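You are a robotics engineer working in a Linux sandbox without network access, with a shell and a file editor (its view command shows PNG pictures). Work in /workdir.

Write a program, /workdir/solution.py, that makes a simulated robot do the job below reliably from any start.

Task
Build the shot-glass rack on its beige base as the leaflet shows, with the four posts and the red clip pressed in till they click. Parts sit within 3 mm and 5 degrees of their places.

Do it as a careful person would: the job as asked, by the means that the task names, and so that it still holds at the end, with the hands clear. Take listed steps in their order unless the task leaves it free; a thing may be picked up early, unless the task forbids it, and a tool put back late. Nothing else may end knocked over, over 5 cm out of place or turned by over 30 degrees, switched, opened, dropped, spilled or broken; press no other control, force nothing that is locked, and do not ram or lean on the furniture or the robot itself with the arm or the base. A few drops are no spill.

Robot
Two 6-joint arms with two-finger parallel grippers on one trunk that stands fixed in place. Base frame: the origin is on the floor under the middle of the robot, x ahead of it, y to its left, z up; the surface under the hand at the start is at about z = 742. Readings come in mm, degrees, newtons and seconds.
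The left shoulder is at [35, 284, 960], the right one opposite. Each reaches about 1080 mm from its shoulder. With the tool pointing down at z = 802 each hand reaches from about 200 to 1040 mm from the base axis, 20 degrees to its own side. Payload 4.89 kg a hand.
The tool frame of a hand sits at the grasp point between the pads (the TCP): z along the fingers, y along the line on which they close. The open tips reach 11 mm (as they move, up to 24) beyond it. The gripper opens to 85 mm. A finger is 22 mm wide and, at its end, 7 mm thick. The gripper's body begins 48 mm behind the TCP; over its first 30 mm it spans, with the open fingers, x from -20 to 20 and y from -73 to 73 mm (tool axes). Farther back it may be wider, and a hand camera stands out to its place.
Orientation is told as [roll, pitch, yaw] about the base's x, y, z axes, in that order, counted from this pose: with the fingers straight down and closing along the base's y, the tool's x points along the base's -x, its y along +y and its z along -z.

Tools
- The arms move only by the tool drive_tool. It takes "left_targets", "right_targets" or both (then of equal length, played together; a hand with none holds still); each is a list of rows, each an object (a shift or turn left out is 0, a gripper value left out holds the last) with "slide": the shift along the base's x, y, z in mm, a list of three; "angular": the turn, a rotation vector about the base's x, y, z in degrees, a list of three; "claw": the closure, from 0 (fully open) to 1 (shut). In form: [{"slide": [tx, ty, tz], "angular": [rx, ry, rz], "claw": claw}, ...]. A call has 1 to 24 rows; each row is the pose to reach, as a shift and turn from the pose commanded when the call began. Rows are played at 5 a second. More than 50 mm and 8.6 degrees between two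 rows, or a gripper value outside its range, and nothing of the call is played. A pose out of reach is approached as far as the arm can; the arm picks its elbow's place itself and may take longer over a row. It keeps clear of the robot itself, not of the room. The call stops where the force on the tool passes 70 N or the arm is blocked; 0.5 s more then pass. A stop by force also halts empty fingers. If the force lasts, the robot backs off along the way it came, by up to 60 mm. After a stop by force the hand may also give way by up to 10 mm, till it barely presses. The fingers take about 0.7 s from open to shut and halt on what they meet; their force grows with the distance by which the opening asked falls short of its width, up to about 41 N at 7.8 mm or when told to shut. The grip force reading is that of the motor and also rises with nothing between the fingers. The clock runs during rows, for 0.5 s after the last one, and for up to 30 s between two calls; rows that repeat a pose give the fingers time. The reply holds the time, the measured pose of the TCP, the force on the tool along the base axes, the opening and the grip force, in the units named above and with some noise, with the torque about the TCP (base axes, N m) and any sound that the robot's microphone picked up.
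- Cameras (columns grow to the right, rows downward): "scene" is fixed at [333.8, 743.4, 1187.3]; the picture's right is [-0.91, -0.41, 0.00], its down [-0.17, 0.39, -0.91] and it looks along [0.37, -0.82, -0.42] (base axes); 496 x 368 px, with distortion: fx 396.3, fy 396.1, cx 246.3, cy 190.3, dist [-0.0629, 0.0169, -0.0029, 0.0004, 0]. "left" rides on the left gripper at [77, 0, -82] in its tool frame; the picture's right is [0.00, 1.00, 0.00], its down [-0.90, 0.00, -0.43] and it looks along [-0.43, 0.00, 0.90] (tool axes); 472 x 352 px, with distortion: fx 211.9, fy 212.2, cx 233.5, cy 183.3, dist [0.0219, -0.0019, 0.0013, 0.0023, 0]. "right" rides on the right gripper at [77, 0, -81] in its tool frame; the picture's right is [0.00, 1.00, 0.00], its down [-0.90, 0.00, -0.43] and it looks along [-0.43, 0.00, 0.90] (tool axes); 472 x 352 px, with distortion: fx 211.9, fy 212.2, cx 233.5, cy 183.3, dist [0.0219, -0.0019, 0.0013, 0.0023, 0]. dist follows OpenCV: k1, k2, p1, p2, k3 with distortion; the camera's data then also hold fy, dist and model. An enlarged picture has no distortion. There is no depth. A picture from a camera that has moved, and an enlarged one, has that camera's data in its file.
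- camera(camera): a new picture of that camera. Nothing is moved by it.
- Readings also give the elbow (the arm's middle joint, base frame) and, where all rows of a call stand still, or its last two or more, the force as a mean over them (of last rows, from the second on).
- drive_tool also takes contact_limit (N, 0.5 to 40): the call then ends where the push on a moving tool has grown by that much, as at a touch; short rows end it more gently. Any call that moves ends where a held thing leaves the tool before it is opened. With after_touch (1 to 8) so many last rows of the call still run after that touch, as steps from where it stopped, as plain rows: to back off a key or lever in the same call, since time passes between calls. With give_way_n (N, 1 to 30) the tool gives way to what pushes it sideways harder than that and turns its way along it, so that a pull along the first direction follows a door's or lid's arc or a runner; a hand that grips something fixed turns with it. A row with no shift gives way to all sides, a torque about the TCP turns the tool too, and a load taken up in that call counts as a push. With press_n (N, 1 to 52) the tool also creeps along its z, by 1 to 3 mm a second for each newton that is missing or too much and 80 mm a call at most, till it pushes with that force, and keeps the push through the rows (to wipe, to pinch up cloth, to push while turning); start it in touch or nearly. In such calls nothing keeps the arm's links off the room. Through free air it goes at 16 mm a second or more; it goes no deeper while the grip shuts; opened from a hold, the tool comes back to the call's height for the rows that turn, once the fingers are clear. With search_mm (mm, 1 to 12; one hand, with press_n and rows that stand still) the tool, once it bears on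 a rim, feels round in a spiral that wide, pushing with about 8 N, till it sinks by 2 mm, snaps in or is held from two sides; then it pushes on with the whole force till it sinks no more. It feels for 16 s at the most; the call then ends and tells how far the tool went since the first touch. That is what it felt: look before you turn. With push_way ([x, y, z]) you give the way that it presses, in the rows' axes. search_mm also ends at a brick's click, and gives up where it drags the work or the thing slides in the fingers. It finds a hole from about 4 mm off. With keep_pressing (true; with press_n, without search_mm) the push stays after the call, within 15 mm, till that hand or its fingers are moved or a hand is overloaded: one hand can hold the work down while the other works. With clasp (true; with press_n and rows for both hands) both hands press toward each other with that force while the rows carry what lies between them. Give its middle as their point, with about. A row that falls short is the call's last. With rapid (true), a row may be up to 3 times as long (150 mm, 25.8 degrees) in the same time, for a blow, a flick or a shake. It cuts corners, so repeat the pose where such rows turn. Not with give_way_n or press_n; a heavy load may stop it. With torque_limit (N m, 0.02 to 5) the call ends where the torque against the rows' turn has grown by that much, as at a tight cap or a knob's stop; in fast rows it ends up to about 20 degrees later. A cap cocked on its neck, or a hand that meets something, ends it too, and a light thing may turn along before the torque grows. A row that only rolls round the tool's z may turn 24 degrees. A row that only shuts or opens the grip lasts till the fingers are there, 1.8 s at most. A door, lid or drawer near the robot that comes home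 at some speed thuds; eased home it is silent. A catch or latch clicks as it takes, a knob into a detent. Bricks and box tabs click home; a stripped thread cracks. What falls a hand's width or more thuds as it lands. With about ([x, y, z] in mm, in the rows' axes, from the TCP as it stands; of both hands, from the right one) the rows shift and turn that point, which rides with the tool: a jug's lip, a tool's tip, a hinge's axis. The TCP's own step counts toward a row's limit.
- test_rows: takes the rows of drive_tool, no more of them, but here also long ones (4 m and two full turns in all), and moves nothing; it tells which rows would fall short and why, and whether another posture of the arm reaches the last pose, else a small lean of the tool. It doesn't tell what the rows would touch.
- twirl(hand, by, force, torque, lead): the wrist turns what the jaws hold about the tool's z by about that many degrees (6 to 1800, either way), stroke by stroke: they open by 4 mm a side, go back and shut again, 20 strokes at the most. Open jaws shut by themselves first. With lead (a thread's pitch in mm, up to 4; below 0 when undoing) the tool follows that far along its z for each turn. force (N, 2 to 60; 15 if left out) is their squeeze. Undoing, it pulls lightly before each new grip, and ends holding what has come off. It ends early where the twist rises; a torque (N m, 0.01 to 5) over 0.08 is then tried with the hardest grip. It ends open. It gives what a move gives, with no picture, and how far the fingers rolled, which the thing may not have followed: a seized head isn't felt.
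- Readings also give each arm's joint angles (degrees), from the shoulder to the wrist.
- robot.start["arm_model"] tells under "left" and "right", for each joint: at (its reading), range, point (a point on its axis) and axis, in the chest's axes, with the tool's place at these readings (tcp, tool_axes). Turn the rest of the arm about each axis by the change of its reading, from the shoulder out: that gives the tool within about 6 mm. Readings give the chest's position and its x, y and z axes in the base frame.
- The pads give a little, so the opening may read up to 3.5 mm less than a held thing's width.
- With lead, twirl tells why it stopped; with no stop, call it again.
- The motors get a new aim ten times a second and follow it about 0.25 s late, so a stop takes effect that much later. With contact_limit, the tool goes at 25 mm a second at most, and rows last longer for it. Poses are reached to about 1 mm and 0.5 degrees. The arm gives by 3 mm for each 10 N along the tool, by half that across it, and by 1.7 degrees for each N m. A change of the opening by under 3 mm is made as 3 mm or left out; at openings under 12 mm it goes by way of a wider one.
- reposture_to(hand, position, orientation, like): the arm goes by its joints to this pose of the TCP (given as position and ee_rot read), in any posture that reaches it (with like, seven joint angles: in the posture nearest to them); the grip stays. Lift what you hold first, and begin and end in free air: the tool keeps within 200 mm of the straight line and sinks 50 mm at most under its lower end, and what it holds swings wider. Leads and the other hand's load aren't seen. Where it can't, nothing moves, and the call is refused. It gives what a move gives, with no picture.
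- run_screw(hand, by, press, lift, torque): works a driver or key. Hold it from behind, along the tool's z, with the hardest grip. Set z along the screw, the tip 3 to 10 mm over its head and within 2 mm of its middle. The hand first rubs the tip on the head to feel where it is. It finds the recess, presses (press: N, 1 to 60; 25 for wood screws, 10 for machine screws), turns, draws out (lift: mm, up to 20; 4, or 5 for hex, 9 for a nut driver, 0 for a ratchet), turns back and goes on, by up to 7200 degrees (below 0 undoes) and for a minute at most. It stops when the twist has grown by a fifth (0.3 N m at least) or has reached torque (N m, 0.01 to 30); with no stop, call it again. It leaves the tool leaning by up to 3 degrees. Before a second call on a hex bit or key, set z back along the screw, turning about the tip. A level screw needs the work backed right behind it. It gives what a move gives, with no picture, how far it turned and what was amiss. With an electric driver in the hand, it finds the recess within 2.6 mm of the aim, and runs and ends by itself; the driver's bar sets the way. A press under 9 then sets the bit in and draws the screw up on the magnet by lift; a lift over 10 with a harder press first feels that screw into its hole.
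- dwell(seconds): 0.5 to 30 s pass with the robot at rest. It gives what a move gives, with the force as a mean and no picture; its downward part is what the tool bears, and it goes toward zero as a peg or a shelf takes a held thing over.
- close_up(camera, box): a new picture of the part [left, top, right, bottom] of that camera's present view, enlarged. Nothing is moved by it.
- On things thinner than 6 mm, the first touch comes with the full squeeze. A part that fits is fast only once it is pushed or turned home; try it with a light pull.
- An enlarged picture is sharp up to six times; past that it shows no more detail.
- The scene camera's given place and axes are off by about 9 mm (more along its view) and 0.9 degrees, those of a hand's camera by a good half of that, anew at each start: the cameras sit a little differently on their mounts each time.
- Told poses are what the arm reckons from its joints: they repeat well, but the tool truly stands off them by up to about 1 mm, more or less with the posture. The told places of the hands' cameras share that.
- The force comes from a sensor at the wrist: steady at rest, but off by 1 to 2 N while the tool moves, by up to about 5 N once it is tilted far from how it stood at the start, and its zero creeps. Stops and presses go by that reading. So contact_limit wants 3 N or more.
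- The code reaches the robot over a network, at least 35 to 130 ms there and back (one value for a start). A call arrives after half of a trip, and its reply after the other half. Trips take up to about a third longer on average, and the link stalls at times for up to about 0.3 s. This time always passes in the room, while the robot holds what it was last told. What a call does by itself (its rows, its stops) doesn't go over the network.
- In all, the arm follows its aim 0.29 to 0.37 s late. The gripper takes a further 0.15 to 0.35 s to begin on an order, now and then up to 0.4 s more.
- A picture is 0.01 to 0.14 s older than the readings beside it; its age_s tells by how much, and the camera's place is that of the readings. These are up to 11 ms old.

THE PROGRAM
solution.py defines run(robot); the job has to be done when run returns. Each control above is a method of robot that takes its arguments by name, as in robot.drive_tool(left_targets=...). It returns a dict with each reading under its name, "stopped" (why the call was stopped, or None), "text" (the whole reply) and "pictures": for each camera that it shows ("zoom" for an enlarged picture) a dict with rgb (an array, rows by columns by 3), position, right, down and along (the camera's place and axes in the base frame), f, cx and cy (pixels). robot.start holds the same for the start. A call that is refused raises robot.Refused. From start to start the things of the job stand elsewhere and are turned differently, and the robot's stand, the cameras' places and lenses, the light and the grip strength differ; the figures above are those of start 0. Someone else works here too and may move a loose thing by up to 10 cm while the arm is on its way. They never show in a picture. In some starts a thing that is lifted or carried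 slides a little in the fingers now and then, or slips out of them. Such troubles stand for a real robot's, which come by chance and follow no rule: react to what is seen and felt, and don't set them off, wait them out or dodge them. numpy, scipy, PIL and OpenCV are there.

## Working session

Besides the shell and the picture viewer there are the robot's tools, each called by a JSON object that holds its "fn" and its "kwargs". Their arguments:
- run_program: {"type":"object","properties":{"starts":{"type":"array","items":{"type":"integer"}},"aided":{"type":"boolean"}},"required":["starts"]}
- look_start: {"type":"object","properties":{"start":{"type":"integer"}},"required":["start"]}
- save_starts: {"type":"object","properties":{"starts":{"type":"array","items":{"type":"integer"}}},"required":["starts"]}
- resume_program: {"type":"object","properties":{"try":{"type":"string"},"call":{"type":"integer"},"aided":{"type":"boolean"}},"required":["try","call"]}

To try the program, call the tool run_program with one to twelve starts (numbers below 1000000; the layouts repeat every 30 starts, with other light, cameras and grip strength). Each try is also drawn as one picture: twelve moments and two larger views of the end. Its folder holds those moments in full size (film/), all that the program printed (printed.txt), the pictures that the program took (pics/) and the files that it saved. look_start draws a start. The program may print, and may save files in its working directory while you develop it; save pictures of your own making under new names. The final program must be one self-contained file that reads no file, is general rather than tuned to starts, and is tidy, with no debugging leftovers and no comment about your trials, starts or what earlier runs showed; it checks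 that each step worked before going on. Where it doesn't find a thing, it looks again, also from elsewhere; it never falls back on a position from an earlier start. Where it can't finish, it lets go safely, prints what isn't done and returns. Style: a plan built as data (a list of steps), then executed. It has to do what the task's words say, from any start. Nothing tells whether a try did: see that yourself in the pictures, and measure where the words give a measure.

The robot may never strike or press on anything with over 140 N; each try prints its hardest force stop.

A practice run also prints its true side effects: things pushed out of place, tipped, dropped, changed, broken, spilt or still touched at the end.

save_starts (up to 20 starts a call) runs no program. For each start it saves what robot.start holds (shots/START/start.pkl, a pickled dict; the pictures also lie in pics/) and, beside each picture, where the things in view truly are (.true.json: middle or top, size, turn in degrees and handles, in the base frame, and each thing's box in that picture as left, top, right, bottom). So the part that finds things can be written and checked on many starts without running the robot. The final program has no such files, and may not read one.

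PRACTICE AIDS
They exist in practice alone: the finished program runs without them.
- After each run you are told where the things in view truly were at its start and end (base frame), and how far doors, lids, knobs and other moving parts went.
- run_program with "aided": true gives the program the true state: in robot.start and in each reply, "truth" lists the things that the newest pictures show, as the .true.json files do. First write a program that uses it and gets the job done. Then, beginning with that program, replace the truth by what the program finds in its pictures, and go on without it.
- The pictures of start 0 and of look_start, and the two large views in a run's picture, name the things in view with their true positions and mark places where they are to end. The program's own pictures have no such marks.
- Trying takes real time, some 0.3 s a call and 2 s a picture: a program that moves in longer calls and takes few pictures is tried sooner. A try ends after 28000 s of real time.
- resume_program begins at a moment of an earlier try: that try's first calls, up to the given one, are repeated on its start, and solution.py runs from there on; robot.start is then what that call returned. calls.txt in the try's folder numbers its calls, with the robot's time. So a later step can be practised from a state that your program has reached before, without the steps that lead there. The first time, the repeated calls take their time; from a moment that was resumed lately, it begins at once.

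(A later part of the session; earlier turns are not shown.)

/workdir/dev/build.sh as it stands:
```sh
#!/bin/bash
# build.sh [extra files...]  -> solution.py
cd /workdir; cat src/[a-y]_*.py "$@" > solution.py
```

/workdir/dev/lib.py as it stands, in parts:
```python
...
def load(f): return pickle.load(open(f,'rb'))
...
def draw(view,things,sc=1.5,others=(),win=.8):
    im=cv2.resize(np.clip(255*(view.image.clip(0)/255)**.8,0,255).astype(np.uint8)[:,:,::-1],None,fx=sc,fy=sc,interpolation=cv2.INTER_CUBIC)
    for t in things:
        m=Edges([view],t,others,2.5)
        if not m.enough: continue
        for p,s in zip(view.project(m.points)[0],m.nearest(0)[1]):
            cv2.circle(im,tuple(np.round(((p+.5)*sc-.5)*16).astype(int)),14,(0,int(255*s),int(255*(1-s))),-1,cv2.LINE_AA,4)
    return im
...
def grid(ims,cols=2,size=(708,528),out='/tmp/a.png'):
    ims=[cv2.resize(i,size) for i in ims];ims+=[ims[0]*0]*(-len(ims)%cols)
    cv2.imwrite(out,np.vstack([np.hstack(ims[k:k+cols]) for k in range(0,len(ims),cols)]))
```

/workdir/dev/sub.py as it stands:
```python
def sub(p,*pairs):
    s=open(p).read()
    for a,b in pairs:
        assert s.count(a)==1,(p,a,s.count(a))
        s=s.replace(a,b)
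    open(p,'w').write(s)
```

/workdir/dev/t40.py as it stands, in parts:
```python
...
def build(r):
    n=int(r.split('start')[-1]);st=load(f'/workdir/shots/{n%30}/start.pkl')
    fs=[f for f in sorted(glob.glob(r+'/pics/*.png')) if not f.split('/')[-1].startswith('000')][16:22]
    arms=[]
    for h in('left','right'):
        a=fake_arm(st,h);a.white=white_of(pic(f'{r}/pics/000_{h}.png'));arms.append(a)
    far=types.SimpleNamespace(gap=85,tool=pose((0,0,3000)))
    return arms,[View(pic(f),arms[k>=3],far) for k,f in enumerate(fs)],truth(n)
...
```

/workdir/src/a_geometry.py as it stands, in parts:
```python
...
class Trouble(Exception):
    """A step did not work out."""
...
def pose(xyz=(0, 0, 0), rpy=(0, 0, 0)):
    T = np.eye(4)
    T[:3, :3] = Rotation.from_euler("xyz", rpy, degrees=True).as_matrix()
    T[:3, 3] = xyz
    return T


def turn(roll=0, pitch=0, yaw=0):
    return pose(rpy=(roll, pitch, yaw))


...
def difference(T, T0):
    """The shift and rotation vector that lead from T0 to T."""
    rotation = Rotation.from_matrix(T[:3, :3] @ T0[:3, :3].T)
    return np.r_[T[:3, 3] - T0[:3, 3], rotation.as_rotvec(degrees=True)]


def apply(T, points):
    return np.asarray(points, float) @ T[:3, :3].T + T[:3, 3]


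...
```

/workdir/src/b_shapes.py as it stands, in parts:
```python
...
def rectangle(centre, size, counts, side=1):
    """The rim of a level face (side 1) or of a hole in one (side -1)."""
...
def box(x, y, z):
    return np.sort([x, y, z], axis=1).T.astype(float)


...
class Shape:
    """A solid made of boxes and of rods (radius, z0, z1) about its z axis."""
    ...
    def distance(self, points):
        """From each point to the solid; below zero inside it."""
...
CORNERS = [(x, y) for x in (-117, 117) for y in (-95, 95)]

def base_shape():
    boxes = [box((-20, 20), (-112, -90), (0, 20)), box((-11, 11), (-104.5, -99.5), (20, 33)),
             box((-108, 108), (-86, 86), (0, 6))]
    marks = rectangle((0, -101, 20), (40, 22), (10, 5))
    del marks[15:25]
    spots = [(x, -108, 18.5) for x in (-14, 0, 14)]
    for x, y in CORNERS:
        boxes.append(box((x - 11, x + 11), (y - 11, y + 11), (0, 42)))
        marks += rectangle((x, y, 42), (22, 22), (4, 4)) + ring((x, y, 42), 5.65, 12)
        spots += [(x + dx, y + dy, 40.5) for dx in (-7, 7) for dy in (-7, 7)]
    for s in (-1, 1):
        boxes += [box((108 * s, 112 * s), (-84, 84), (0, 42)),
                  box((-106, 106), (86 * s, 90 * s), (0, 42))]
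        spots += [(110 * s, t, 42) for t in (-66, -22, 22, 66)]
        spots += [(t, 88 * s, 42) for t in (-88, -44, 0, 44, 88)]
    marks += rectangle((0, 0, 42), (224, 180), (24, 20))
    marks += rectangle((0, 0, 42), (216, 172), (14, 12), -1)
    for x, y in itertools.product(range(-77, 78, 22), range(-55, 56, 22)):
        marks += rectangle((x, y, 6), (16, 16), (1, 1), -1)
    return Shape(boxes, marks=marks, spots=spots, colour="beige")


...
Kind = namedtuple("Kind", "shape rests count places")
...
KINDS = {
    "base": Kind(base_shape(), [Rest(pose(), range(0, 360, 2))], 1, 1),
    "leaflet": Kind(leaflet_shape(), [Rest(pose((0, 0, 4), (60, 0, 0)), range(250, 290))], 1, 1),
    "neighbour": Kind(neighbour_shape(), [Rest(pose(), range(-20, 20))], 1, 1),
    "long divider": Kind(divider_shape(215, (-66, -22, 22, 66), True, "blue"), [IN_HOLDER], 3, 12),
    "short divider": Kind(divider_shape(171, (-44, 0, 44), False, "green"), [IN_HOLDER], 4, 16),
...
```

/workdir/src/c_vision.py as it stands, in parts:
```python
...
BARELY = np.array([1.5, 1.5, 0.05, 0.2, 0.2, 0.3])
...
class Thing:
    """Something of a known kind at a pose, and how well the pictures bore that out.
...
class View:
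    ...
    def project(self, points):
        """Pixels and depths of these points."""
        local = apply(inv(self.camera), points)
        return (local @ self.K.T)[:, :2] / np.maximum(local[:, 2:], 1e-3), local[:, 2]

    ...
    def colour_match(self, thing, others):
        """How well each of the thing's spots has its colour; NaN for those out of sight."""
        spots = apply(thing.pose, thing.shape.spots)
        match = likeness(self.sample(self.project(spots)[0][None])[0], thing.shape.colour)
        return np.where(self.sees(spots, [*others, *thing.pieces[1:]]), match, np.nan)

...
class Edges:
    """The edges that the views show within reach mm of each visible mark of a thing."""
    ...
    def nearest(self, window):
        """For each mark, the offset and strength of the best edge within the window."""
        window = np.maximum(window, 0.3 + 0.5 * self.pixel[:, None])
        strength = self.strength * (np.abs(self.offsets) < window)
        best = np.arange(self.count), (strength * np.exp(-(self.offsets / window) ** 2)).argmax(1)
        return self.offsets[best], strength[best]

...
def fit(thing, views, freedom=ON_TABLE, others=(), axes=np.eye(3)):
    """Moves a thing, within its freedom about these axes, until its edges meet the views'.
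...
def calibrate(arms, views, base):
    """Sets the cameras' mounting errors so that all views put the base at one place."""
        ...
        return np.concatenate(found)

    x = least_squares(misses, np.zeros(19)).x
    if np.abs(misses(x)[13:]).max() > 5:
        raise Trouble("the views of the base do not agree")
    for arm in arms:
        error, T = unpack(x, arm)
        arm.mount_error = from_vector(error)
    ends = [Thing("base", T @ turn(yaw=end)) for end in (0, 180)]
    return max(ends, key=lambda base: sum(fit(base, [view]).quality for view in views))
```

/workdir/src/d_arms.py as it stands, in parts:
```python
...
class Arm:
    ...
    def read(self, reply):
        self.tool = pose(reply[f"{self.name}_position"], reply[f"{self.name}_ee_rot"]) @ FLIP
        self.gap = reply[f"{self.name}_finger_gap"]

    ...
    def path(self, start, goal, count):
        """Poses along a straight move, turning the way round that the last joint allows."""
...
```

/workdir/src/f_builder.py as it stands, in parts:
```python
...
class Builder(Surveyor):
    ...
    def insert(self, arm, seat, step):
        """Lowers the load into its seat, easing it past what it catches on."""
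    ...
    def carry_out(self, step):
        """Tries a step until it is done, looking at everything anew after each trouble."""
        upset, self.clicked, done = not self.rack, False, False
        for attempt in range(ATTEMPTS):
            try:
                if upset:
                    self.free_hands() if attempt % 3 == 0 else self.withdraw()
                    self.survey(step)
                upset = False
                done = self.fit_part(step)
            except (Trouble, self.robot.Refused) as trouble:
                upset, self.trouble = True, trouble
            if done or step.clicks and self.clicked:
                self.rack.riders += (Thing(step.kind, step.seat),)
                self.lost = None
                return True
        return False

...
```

```bash
cd /workdir/dev; cat > t41.py <<'EOF'
from t40 import *
def ev(base,V):
    E=[];C=[]
    for v in V:
        b=fit(base,[v],BARELY)
        e=Edges([v],b,(),2.5)
        loc=apply(inv(b.pose),e.points)
        tab=(np.abs(loc[:,0])<30)&(loc[:,1]<-92)
        E+=list(e.nearest(0)[1][tab]); C+=list(v.colour_match(b,())[:3])
    return np.mean(E),np.nanmean(C),len(E)
def one(r):
    name=r.split('/')[-1][:-4];d=load(r)
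    arms,V,t=build('/workdir/runs/'+name)
    for a,e in zip(arms,d['err']): a.mount_error=e
    a,b=[ev(Thing('base',d['pose']@turn(yaw=e)),V) for e in(0,180)]
    return name,a,b
if __name__=='__main__':
    with Pool(2) as p: R=p.map(one,sorted(glob.glob('/tmp/cal/*.pkl')))
    A=np.array([r[1] for r in R]);B=np.array([r[2] for r in R])
    print('right end: edges',A[:,0].min(),A[:,0].max(),'colour',A[:,1].min(),A[:,1].max(),'n',A[:,2].min())
    print('wrong end: edges',B[:,0].min(),B[:,0].max(),'colour',B[:,1].min(),B[:,1].max(),'n',B[:,2].min())
    for r in sorted(R,key=lambda r:r[1][0]-r[2][0])[:6]: print(r[0],np.array(r[1]),np.array(r[2]))
    for r in sorted(R,key=lambda r:r[1][1]-r[2][1])[:6]: print(r[0],np.array(r[1]),np.array(r[2]))
EOF
time python3 t41.py
```

```text
right end: edges 0.4910714328289032 1.0 colour 0.9872233271598816 0.9989806413650513 n 70.0
wrong end: edges 0.0 0.1897871345281601 colour 0.0 0.33323800563812256 n 57.0
018_start9 [  0.49   0.99 112.  ] [ 0.05  0.33 66.  ]
019_start9 [  0.5    0.99 112.  ] [ 0.05  0.33 66.  ]
022_start37 [  0.64   0.99 112.  ] [ 0.05  0.33 64.  ]
013_start8 [  0.7   1.  112. ] [ 0.09  0.33 64.  ]
022_start33 [  0.79   0.99 112.  ] [ 0.07  0.33 66.  ]
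022_start38 [  0.72   1.   112.  ] [ 0.    0.33 64.  ]
019_start9 [  0.5    0.99 112.  ] [ 0.05  0.33 66.  ]
018_start9 [  0.49   0.99 112.  ] [ 0.05  0.33 66.  ]
015_start26 [  0.98   0.99 110.  ] [ 0.02  0.33 66.  ]
022_start33 [  0.79   0.99 112.  ] [ 0.07  0.33 66.  ]
014_start13 [  1.     0.99 108.  ] [ 0.11  0.33 68.  ]
015_start21 [  1.     0.99 112.  ] [ 0.03  0.33 66.  ]
real	0m27.295s
user	0m45.685s
sys	0m3.193s
```

```bash
cd /workdir/dev; cat > t42.py <<'EOF'
from t40 import *
ims=[]
for name in sys.argv[1:]:
    d=load(f'/tmp/cal/{name}.pkl');arms,V,t=build('/workdir/runs/'+name)
    for a,e in zip(arms,d['err']): a.mount_error=e
    for v in V[::2]:
        b=fit(Thing('base',d['pose']),[v],BARELY)
        im=draw(v,[b],6);c=(v.project(apply(b.pose,[(0,-100,20)]))[0][0]*6).astype(int)
        im=np.pad(im,((200,200),(250,250),(0,0)));ims.append(im[c[1]:c[1]+400,c[0]:c[0]+500])
grid(ims,3,(500,400))
EOF
python3 t42.py 018_start9 022_start37
```

```text
(no output)
```

View /tmp/a.png

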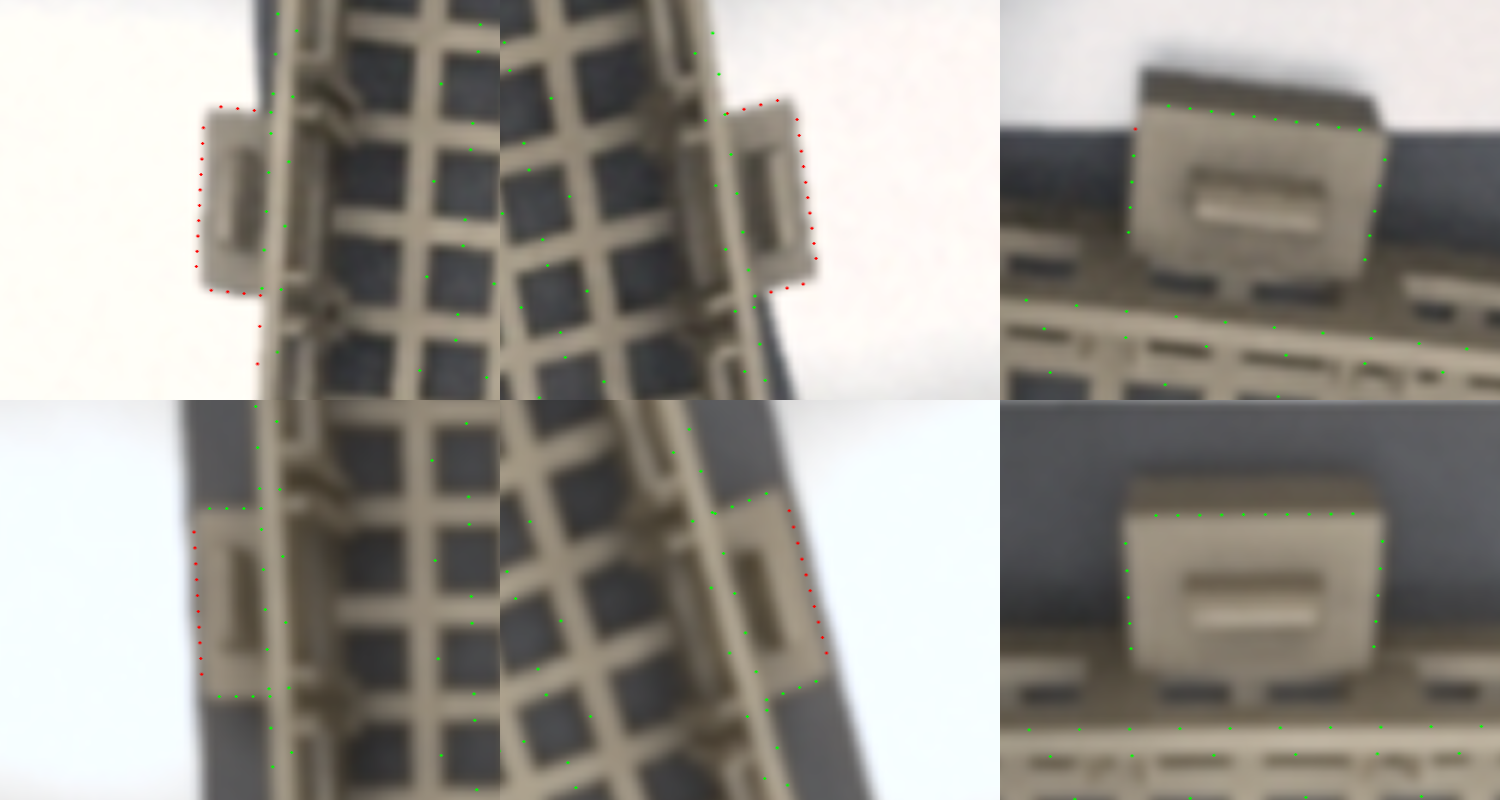

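```bash
cd /workdir; cat dev/sub.py | head -20; python3 - <<'EOF'
import re
p='src/b_shapes.py';s=open(p).read()
old=s[s.index('def base_shape():'):s.index('    for x, y in CORNERS:\n        boxes.append(box((x - 11')]
new='''def tab_shape():
    """The base's tab, with the tongue that takes the clip."""
    boxes = [box((-20, 20), (-112, -90), (0, 20)), box((-11, 11), (-104.5, -99.5), (20, 33))]
    marks = rectangle((0, -101, 20), (40, 22), (10, 5), 0)
    return Shape(boxes, marks=marks[:15] + marks[25:], spots=[(x, -108, 18.5) for x in (-14, 0, 14)],
                 colour="beige")


def base_shape():
    tab = tab_shape()
    boxes = [*tab.boxes, box((-108, 108), (-86, 86), (0, 6))]
    marks, spots = list(tab.marks), list(tab.spots)
'''
s=s.replace(old,new)
s=s.replace('''    "leaflet": Kind(''','''    "tab": Kind(tab_shape(), [], 0, 0),
    "leaflet": Kind(''')
open(p,'w').write(s)
p='src/c_vision.py';s=open(p).read()
old=s[s.index('    ends = [Thing("base", T @ turn(yaw=end))'):]
new='''    return with_tab_found(T, views)


def with_tab_found(T, views):
    """The base at this pose or turned end for end, whichever has its tab where the views show it."""
    ends = [T, T @ turn(yaw=180)]
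    tabs = [np.mean([fit(Thing("tab", end), [view], BARELY).quality for view in views]) for end in ends]
    if max(tabs) - min(tabs) < 0.2:
        raise Trouble("the base's tab does not show clearly")
    return Thing("base", ends[np.argmax(tabs)])

'''
s=s.replace(old,new)
open(p,'w').write(s)
EOF
cd dev; cat > t41.py <<'EOF'
from t40 import *
def one(r):
    name=r.split('/')[-1][:-4];d=load(r)
    arms,V,t=build('/workdir/runs/'+name)
    for a,e in zip(arms,d['err']): a.mount_error=e
    a,b=[[fit(Thing('tab',d['pose']@turn(yaw=e)),[v],BARELY).quality for v in V] for e in(0,180)]
    return name,a,b
if __name__=='__main__':
    with Pool(2) as p: R=p.map(one,sorted(glob.glob('/tmp/cal/*.pkl')))
    A=np.array([r[1] for r in R]);B=np.array([r[2] for r in R])
    print('right',A.mean(1).min(),A.mean(1).max(),'wrong',B.mean(1).min(),B.mean(1).max())
    for r in sorted(R,key=lambda r:np.mean(r[1])-np.mean(r[2]))[:6]: print(r[0],np.array(r[1]),np.array(r[2]))
EOF
time python3 t41.py
```

```text
def sub(p,*pairs):
    s=open(p).read()
    for a,b in pairs:
        assert s.count(a)==1,(p,a,s.count(a))
        s=s.replace(a,b)
    open(p,'w').write(s)
right 0.5861110488573711 0.8177171680662366 wrong 0.0 0.1798041807487607
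013_start16 [0.5  0.83 0.46 0.38 0.83 0.51] [0.   0.44 0.   0.01 0.4  0.  ]
013_start8 [0.58 0.83 0.67 0.33 0.83 0.42] [0.01 0.48 0.   0.01 0.41 0.  ]
022_start38 [0.67 0.83 0.5  0.58 0.83 0.5 ] [0.   0.36 0.   0.   0.46 0.  ]
016_start29 [0.67 0.83 0.47 0.83 0.83 0.54] [0.   0.42 0.   0.02 0.55 0.01]
019_start3 [0.74 0.83 0.63 0.58 0.83 0.73] [0.02 0.57 0.02 0.02 0.41 0.04]
013_start14 [0.75 0.67 0.58 0.67 0.72 0.8 ] [0.01 0.34 0.01 0.   0.51 0.03]
real	0m9.991s
user	0m16.666s
sys	0m1.067s
```

```bash
cd /workdir/dev; cat > t43.py <<'EOF'
from t40 import *
def ev(base,V):
    E=[];C=[]
    for v in V:
        b=fit(base,[v],BARELY)
        e=Edges([v],b,(),2.5)
        on=KINDS['tab'].shape.distance(apply(inv(b.pose),e.points))<1
        E+=list(e.nearest(0)[1][on]); C+=list(v.colour_match(b,())[:3])
    return np.mean(E),np.nanmean(C),len(E)
def one(r):
    name=r.split('/')[-1][:-4];d=load(r)
    arms,V,t=build('/workdir/runs/'+name)
    for a,e in zip(arms,d['err']): a.mount_error=e
    a,b=[ev(Thing('base',d['pose']@turn(yaw=e)),V) for e in(0,180)]
    return name,a,b
if __name__=='__main__':
    with Pool(2) as p: R=p.map(one,sorted(glob.glob('/tmp/cal/*.pkl')))
    A=np.array([r[1] for r in R]);B=np.array([r[2] for r in R])
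    print('right end: edges',A[:,0].min(),A[:,0].max(),'colour',A[:,1].min(),A[:,1].max(),'n',A[:,2].min())
    print('wrong end: edges',B[:,0].min(),B[:,0].max(),'colour',B[:,1].min(),B[:,1].max(),'n',B[:,2].min())
EOF
python3 t43.py
```

```text
right end: edges 0.6428571343421936 1.0 colour 0.987198531627655 0.9989806413650513 n 70.0
wrong end: edges 0.0 0.3207801580429077 colour 0.0 0.33323800563812256 n 57.0
```

```bash
cd /workdir; python3 - <<'EOF'
import sys; sys.path.insert(0,'dev')
from sub import sub
sub('src/c_vision.py',('tabs = [np.mean([fit(','tabs = [np.median([fit('))
EOF
cd dev; sed -i 's/A.mean(1)/np.median(A,1)/g; s/B.mean(1)/np.median(B,1)/g' t41.py; python3 t41.py | head -1; awk 'length>110' ../src/*.py; rm -rf /tmp/cal_old; cp -r /tmp/cal /tmp/cal_old
cat > t44.py <<'EOF'
from t40 import *
def one(r):
    name=r.split('/')[-1][:-4];d=load(r)
    arms,V,t=build('/workdir/runs/'+name)
    T=pose((*t['centre'][:2],741.5),(0,0,t['yaw']))@pose((0,3,0))
    flip=hash(name)%2
    b=calibrate(arms,V,Thing('base',T@turn(yaw=180*flip)))
    return np.abs(difference(b.pose,d['pose']))
with Pool(2) as p: R=np.array(p.map(one,sorted(glob.glob('/tmp/cal_old/*.pkl'))))
print(len(R),R.max(0))
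EOF
python3 t44.py
```

```text
right 0.5037095944086711 0.8333333333333334 wrong 0.0 0.03257765421138685
66 [0.02 0.03 0.06 0.   0.   0.2 ]
```

```bash
cd /workdir; python3 - <<'EOF'
import cv2,glob,numpy as np
for r in sorted(glob.glob('runs/022_start3*')):
    L=open(r+'/calls.txt').read().split('\n')
    # count scans: camera,close_up,camera,close_up pattern x4
    names=[l.split()[-1] for l in L if l.strip()]
    s=' '.join(names)
    print(r,len(names),'scans',s.count('camera close_up camera close_up drive_tool camera close_up camera close_up drive_tool camera close_up camera close_up drive_tool camera close_up camera close_up'), cv2.imread(sorted(glob.glob(r+'/film/*.png'))[-1]).shape)
EOF
```

```text
runs/022_start30 456 scans 1 (400, 640, 3)
runs/022_start31 505 scans 1 (400, 640, 3)
runs/022_start32 487 scans 1 (400, 640, 3)
runs/022_start33 520 scans 3 (400, 640, 3)
runs/022_start34 471 scans 1 (400, 640, 3)
runs/022_start35 584 scans 3 (400, 640, 3)
runs/022_start36 502 scans 2 (400, 640, 3)
runs/022_start37 688 scans 13 (400, 640, 3)
runs/022_start38 458 scans 1 (400, 640, 3)
runs/022_start39 474 scans 1 (400, 640, 3)
```

```bash
cd /workdir
cat > dev/last.py <<'EOF'
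# last.py 'glob' cols scale : last two program pictures of each run
import sys,glob,cv2,numpy as np
ims=[]
for r in sorted(glob.glob('/workdir/runs/'+sys.argv[1])):
    f=sorted(glob.glob(r+'/film/*.png'))[-1]
    i=cv2.imread(f);cv2.putText(i,r.split('/')[-1],(4,390),0,0.6,(0,255,255),2);ims.append(cv2.resize(i,None,fx=float(sys.argv[3]),fy=float(sys.argv[3]),interpolation=cv2.INTER_AREA))
c=int(sys.argv[2]);ims+=[ims[0]*0]*(-len(ims)%c)
cv2.imwrite('/tmp/a.png',np.vstack([np.hstack(ims[k:k+c]) for k in range(0,len(ims),c)]))
EOF
python3 dev/last.py '022_*' 3 0.85
python3 - <<'EOF'
import glob
for n in (33,35,36):
    fs=[f.split('/')[-1][:-4] for f in sorted(glob.glob(f'/workdir/runs/022_start{n}/pics/*.png'))]
    k=[f.split('_')[1] for f in fs]
    pat=['left','zoom','right','zoom']*4
    for i in range(len(k)):
        if k[i:i+16]==pat and i>5: print(n,fs[i-6:i],'->',fs[i],fs[i+16:i+24])
EOF
```

```text
33 ['221_zoom', '228_zoom', '238_left', '239_zoom', '244_zoom', '245_zoom'] -> 267_left ['289_zoom', '291_zoom', '293_zoom', '299_zoom', '308_zoom', '309_zoom', '320_left', '321_zoom']
33 ['355_zoom', '367_zoom', '377_right', '378_zoom', '383_zoom', '384_zoom'] -> 404_left ['426_zoom', '428_zoom', '430_zoom', '436_zoom', '446_zoom', '447_zoom', '458_right', '459_zoom']
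35 ['034_left', '036_left', '040_right', '043_right', '045_right', '053_right'] -> 065_left ['088_zoom', '090_zoom', '093_zoom', '099_right', '110_right', '111_zoom', '117_right', '118_zoom']
35 ['463_zoom', '473_left', '474_zoom', '480_zoom', '481_zoom', '492_left'] -> 500_left ['522_zoom', '524_zoom', '526_zoom', '531_left', '541_left', '542_zoom', '547_left', '548_zoom']
36 ['237_zoom', '244_zoom', '254_right', '255_zoom', '260_zoom', '261_zoom'] -> 283_left ['305_zoom', '307_zoom', '309_zoom', '315_zoom', '324_zoom', '325_zoom', '336_right', '337_zoom']
```

View /tmp/a.png

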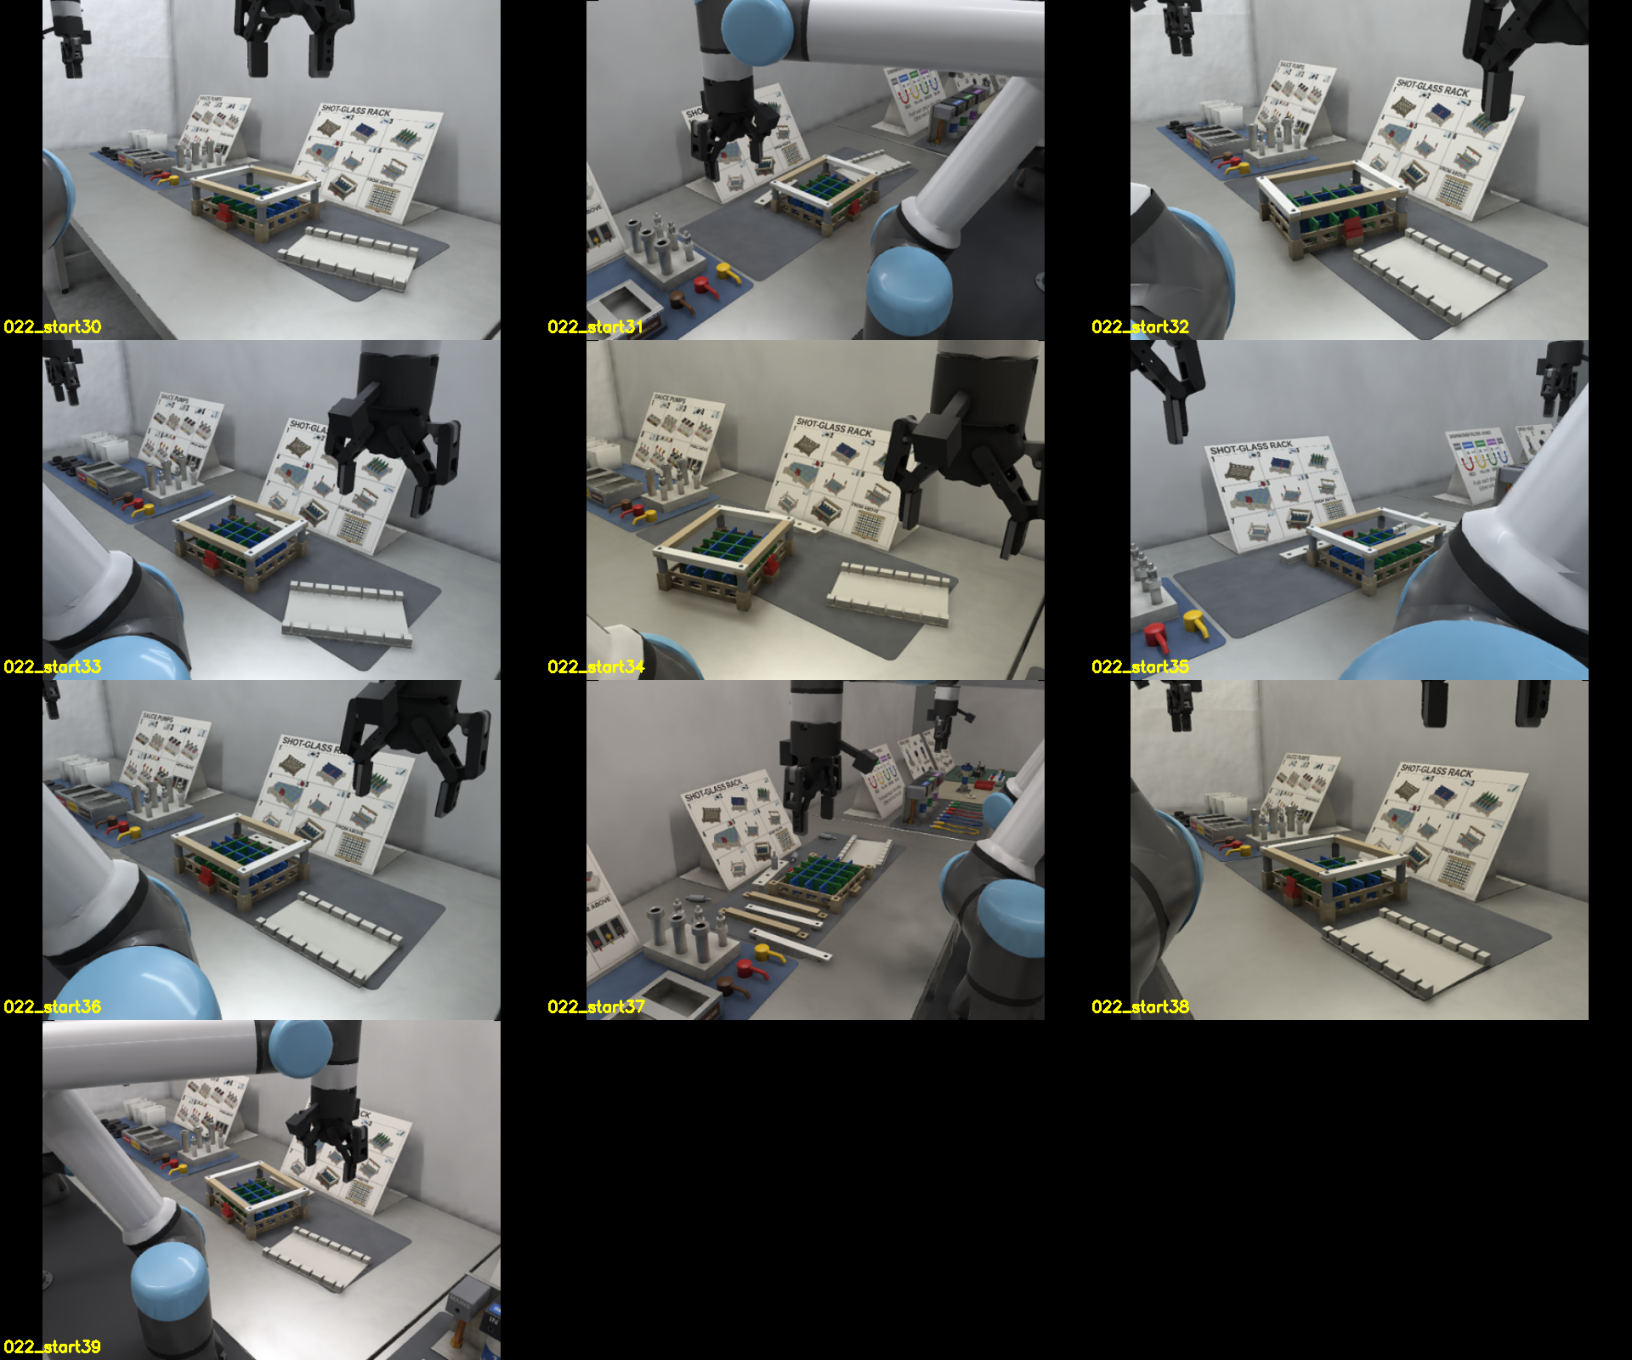

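```bash
cd /workdir; python3 - <<'EOF'
import sys; sys.path.insert(0,'dev')
from sub import sub
sub('src/f_builder.py',('''                upset, self.trouble = True, trouble
''','''                print(f"Setback with the {step.kind}: {trouble}.")
                upset, self.trouble = True, trouble
'''))
EOF
dev/build.sh; python3 -m py_compile solution.py && cp solution.py backup/solution_023.py; diff backup/solution_022.py solution.py
```

```text
195a196,203
> def tab_shape():
>     """The base's tab, with the tongue that takes the clip."""
>     boxes = [box((-20, 20), (-112, -90), (0, 20)), box((-11, 11), (-104.5, -99.5), (20, 33))]
>     marks = rectangle((0, -101, 20), (40, 22), (10, 5), 0)
>     return Shape(boxes, marks=marks[:15] + marks[25:], spots=[(x, -108, 18.5) for x in (-14, 0, 14)],
>                  colour="beige")
> 
> 
197,201c205,207
<     boxes = [box((-20, 20), (-112, -90), (0, 20)), box((-11, 11), (-104.5, -99.5), (20, 33)),
<              box((-108, 108), (-86, 86), (0, 6))]
<     marks = rectangle((0, -101, 20), (40, 22), (10, 5))
<     del marks[15:25]
<     spots = [(x, -108, 18.5) for x in (-14, 0, 14)]
---
>     tab = tab_shape()
>     boxes = [*tab.boxes, box((-108, 108), (-86, 86), (0, 6))]
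>     marks, spots = list(tab.marks), list(tab.spots)
355a362
>     "tab": Kind(tab_shape(), [], 0, 0),
920,921c927,928
<     ends = [Thing("base", T @ turn(yaw=end)) for end in (0, 180)]
<     return max(ends, key=lambda base: sum(fit(base, [view]).quality for view in views))
---
>     return with_tab_found(T, views)
> 
922a930,936
> def with_tab_found(T, views):
>     """The base at this pose or turned end for end, whichever has its tab where the views show it."""
>     ends = [T, T @ turn(yaw=180)]
>     tabs = [np.median([fit(Thing("tab", end), [view], BARELY).quality for view in views]) for end in ends]
>     if max(tabs) - min(tabs) < 0.2:
>         raise Trouble("the base's tab does not show clearly")
>     return Thing("base", ends[np.argmax(tabs)])
1784a1799
>                 print(f"Setback with the {step.kind}: {trouble}.")
```

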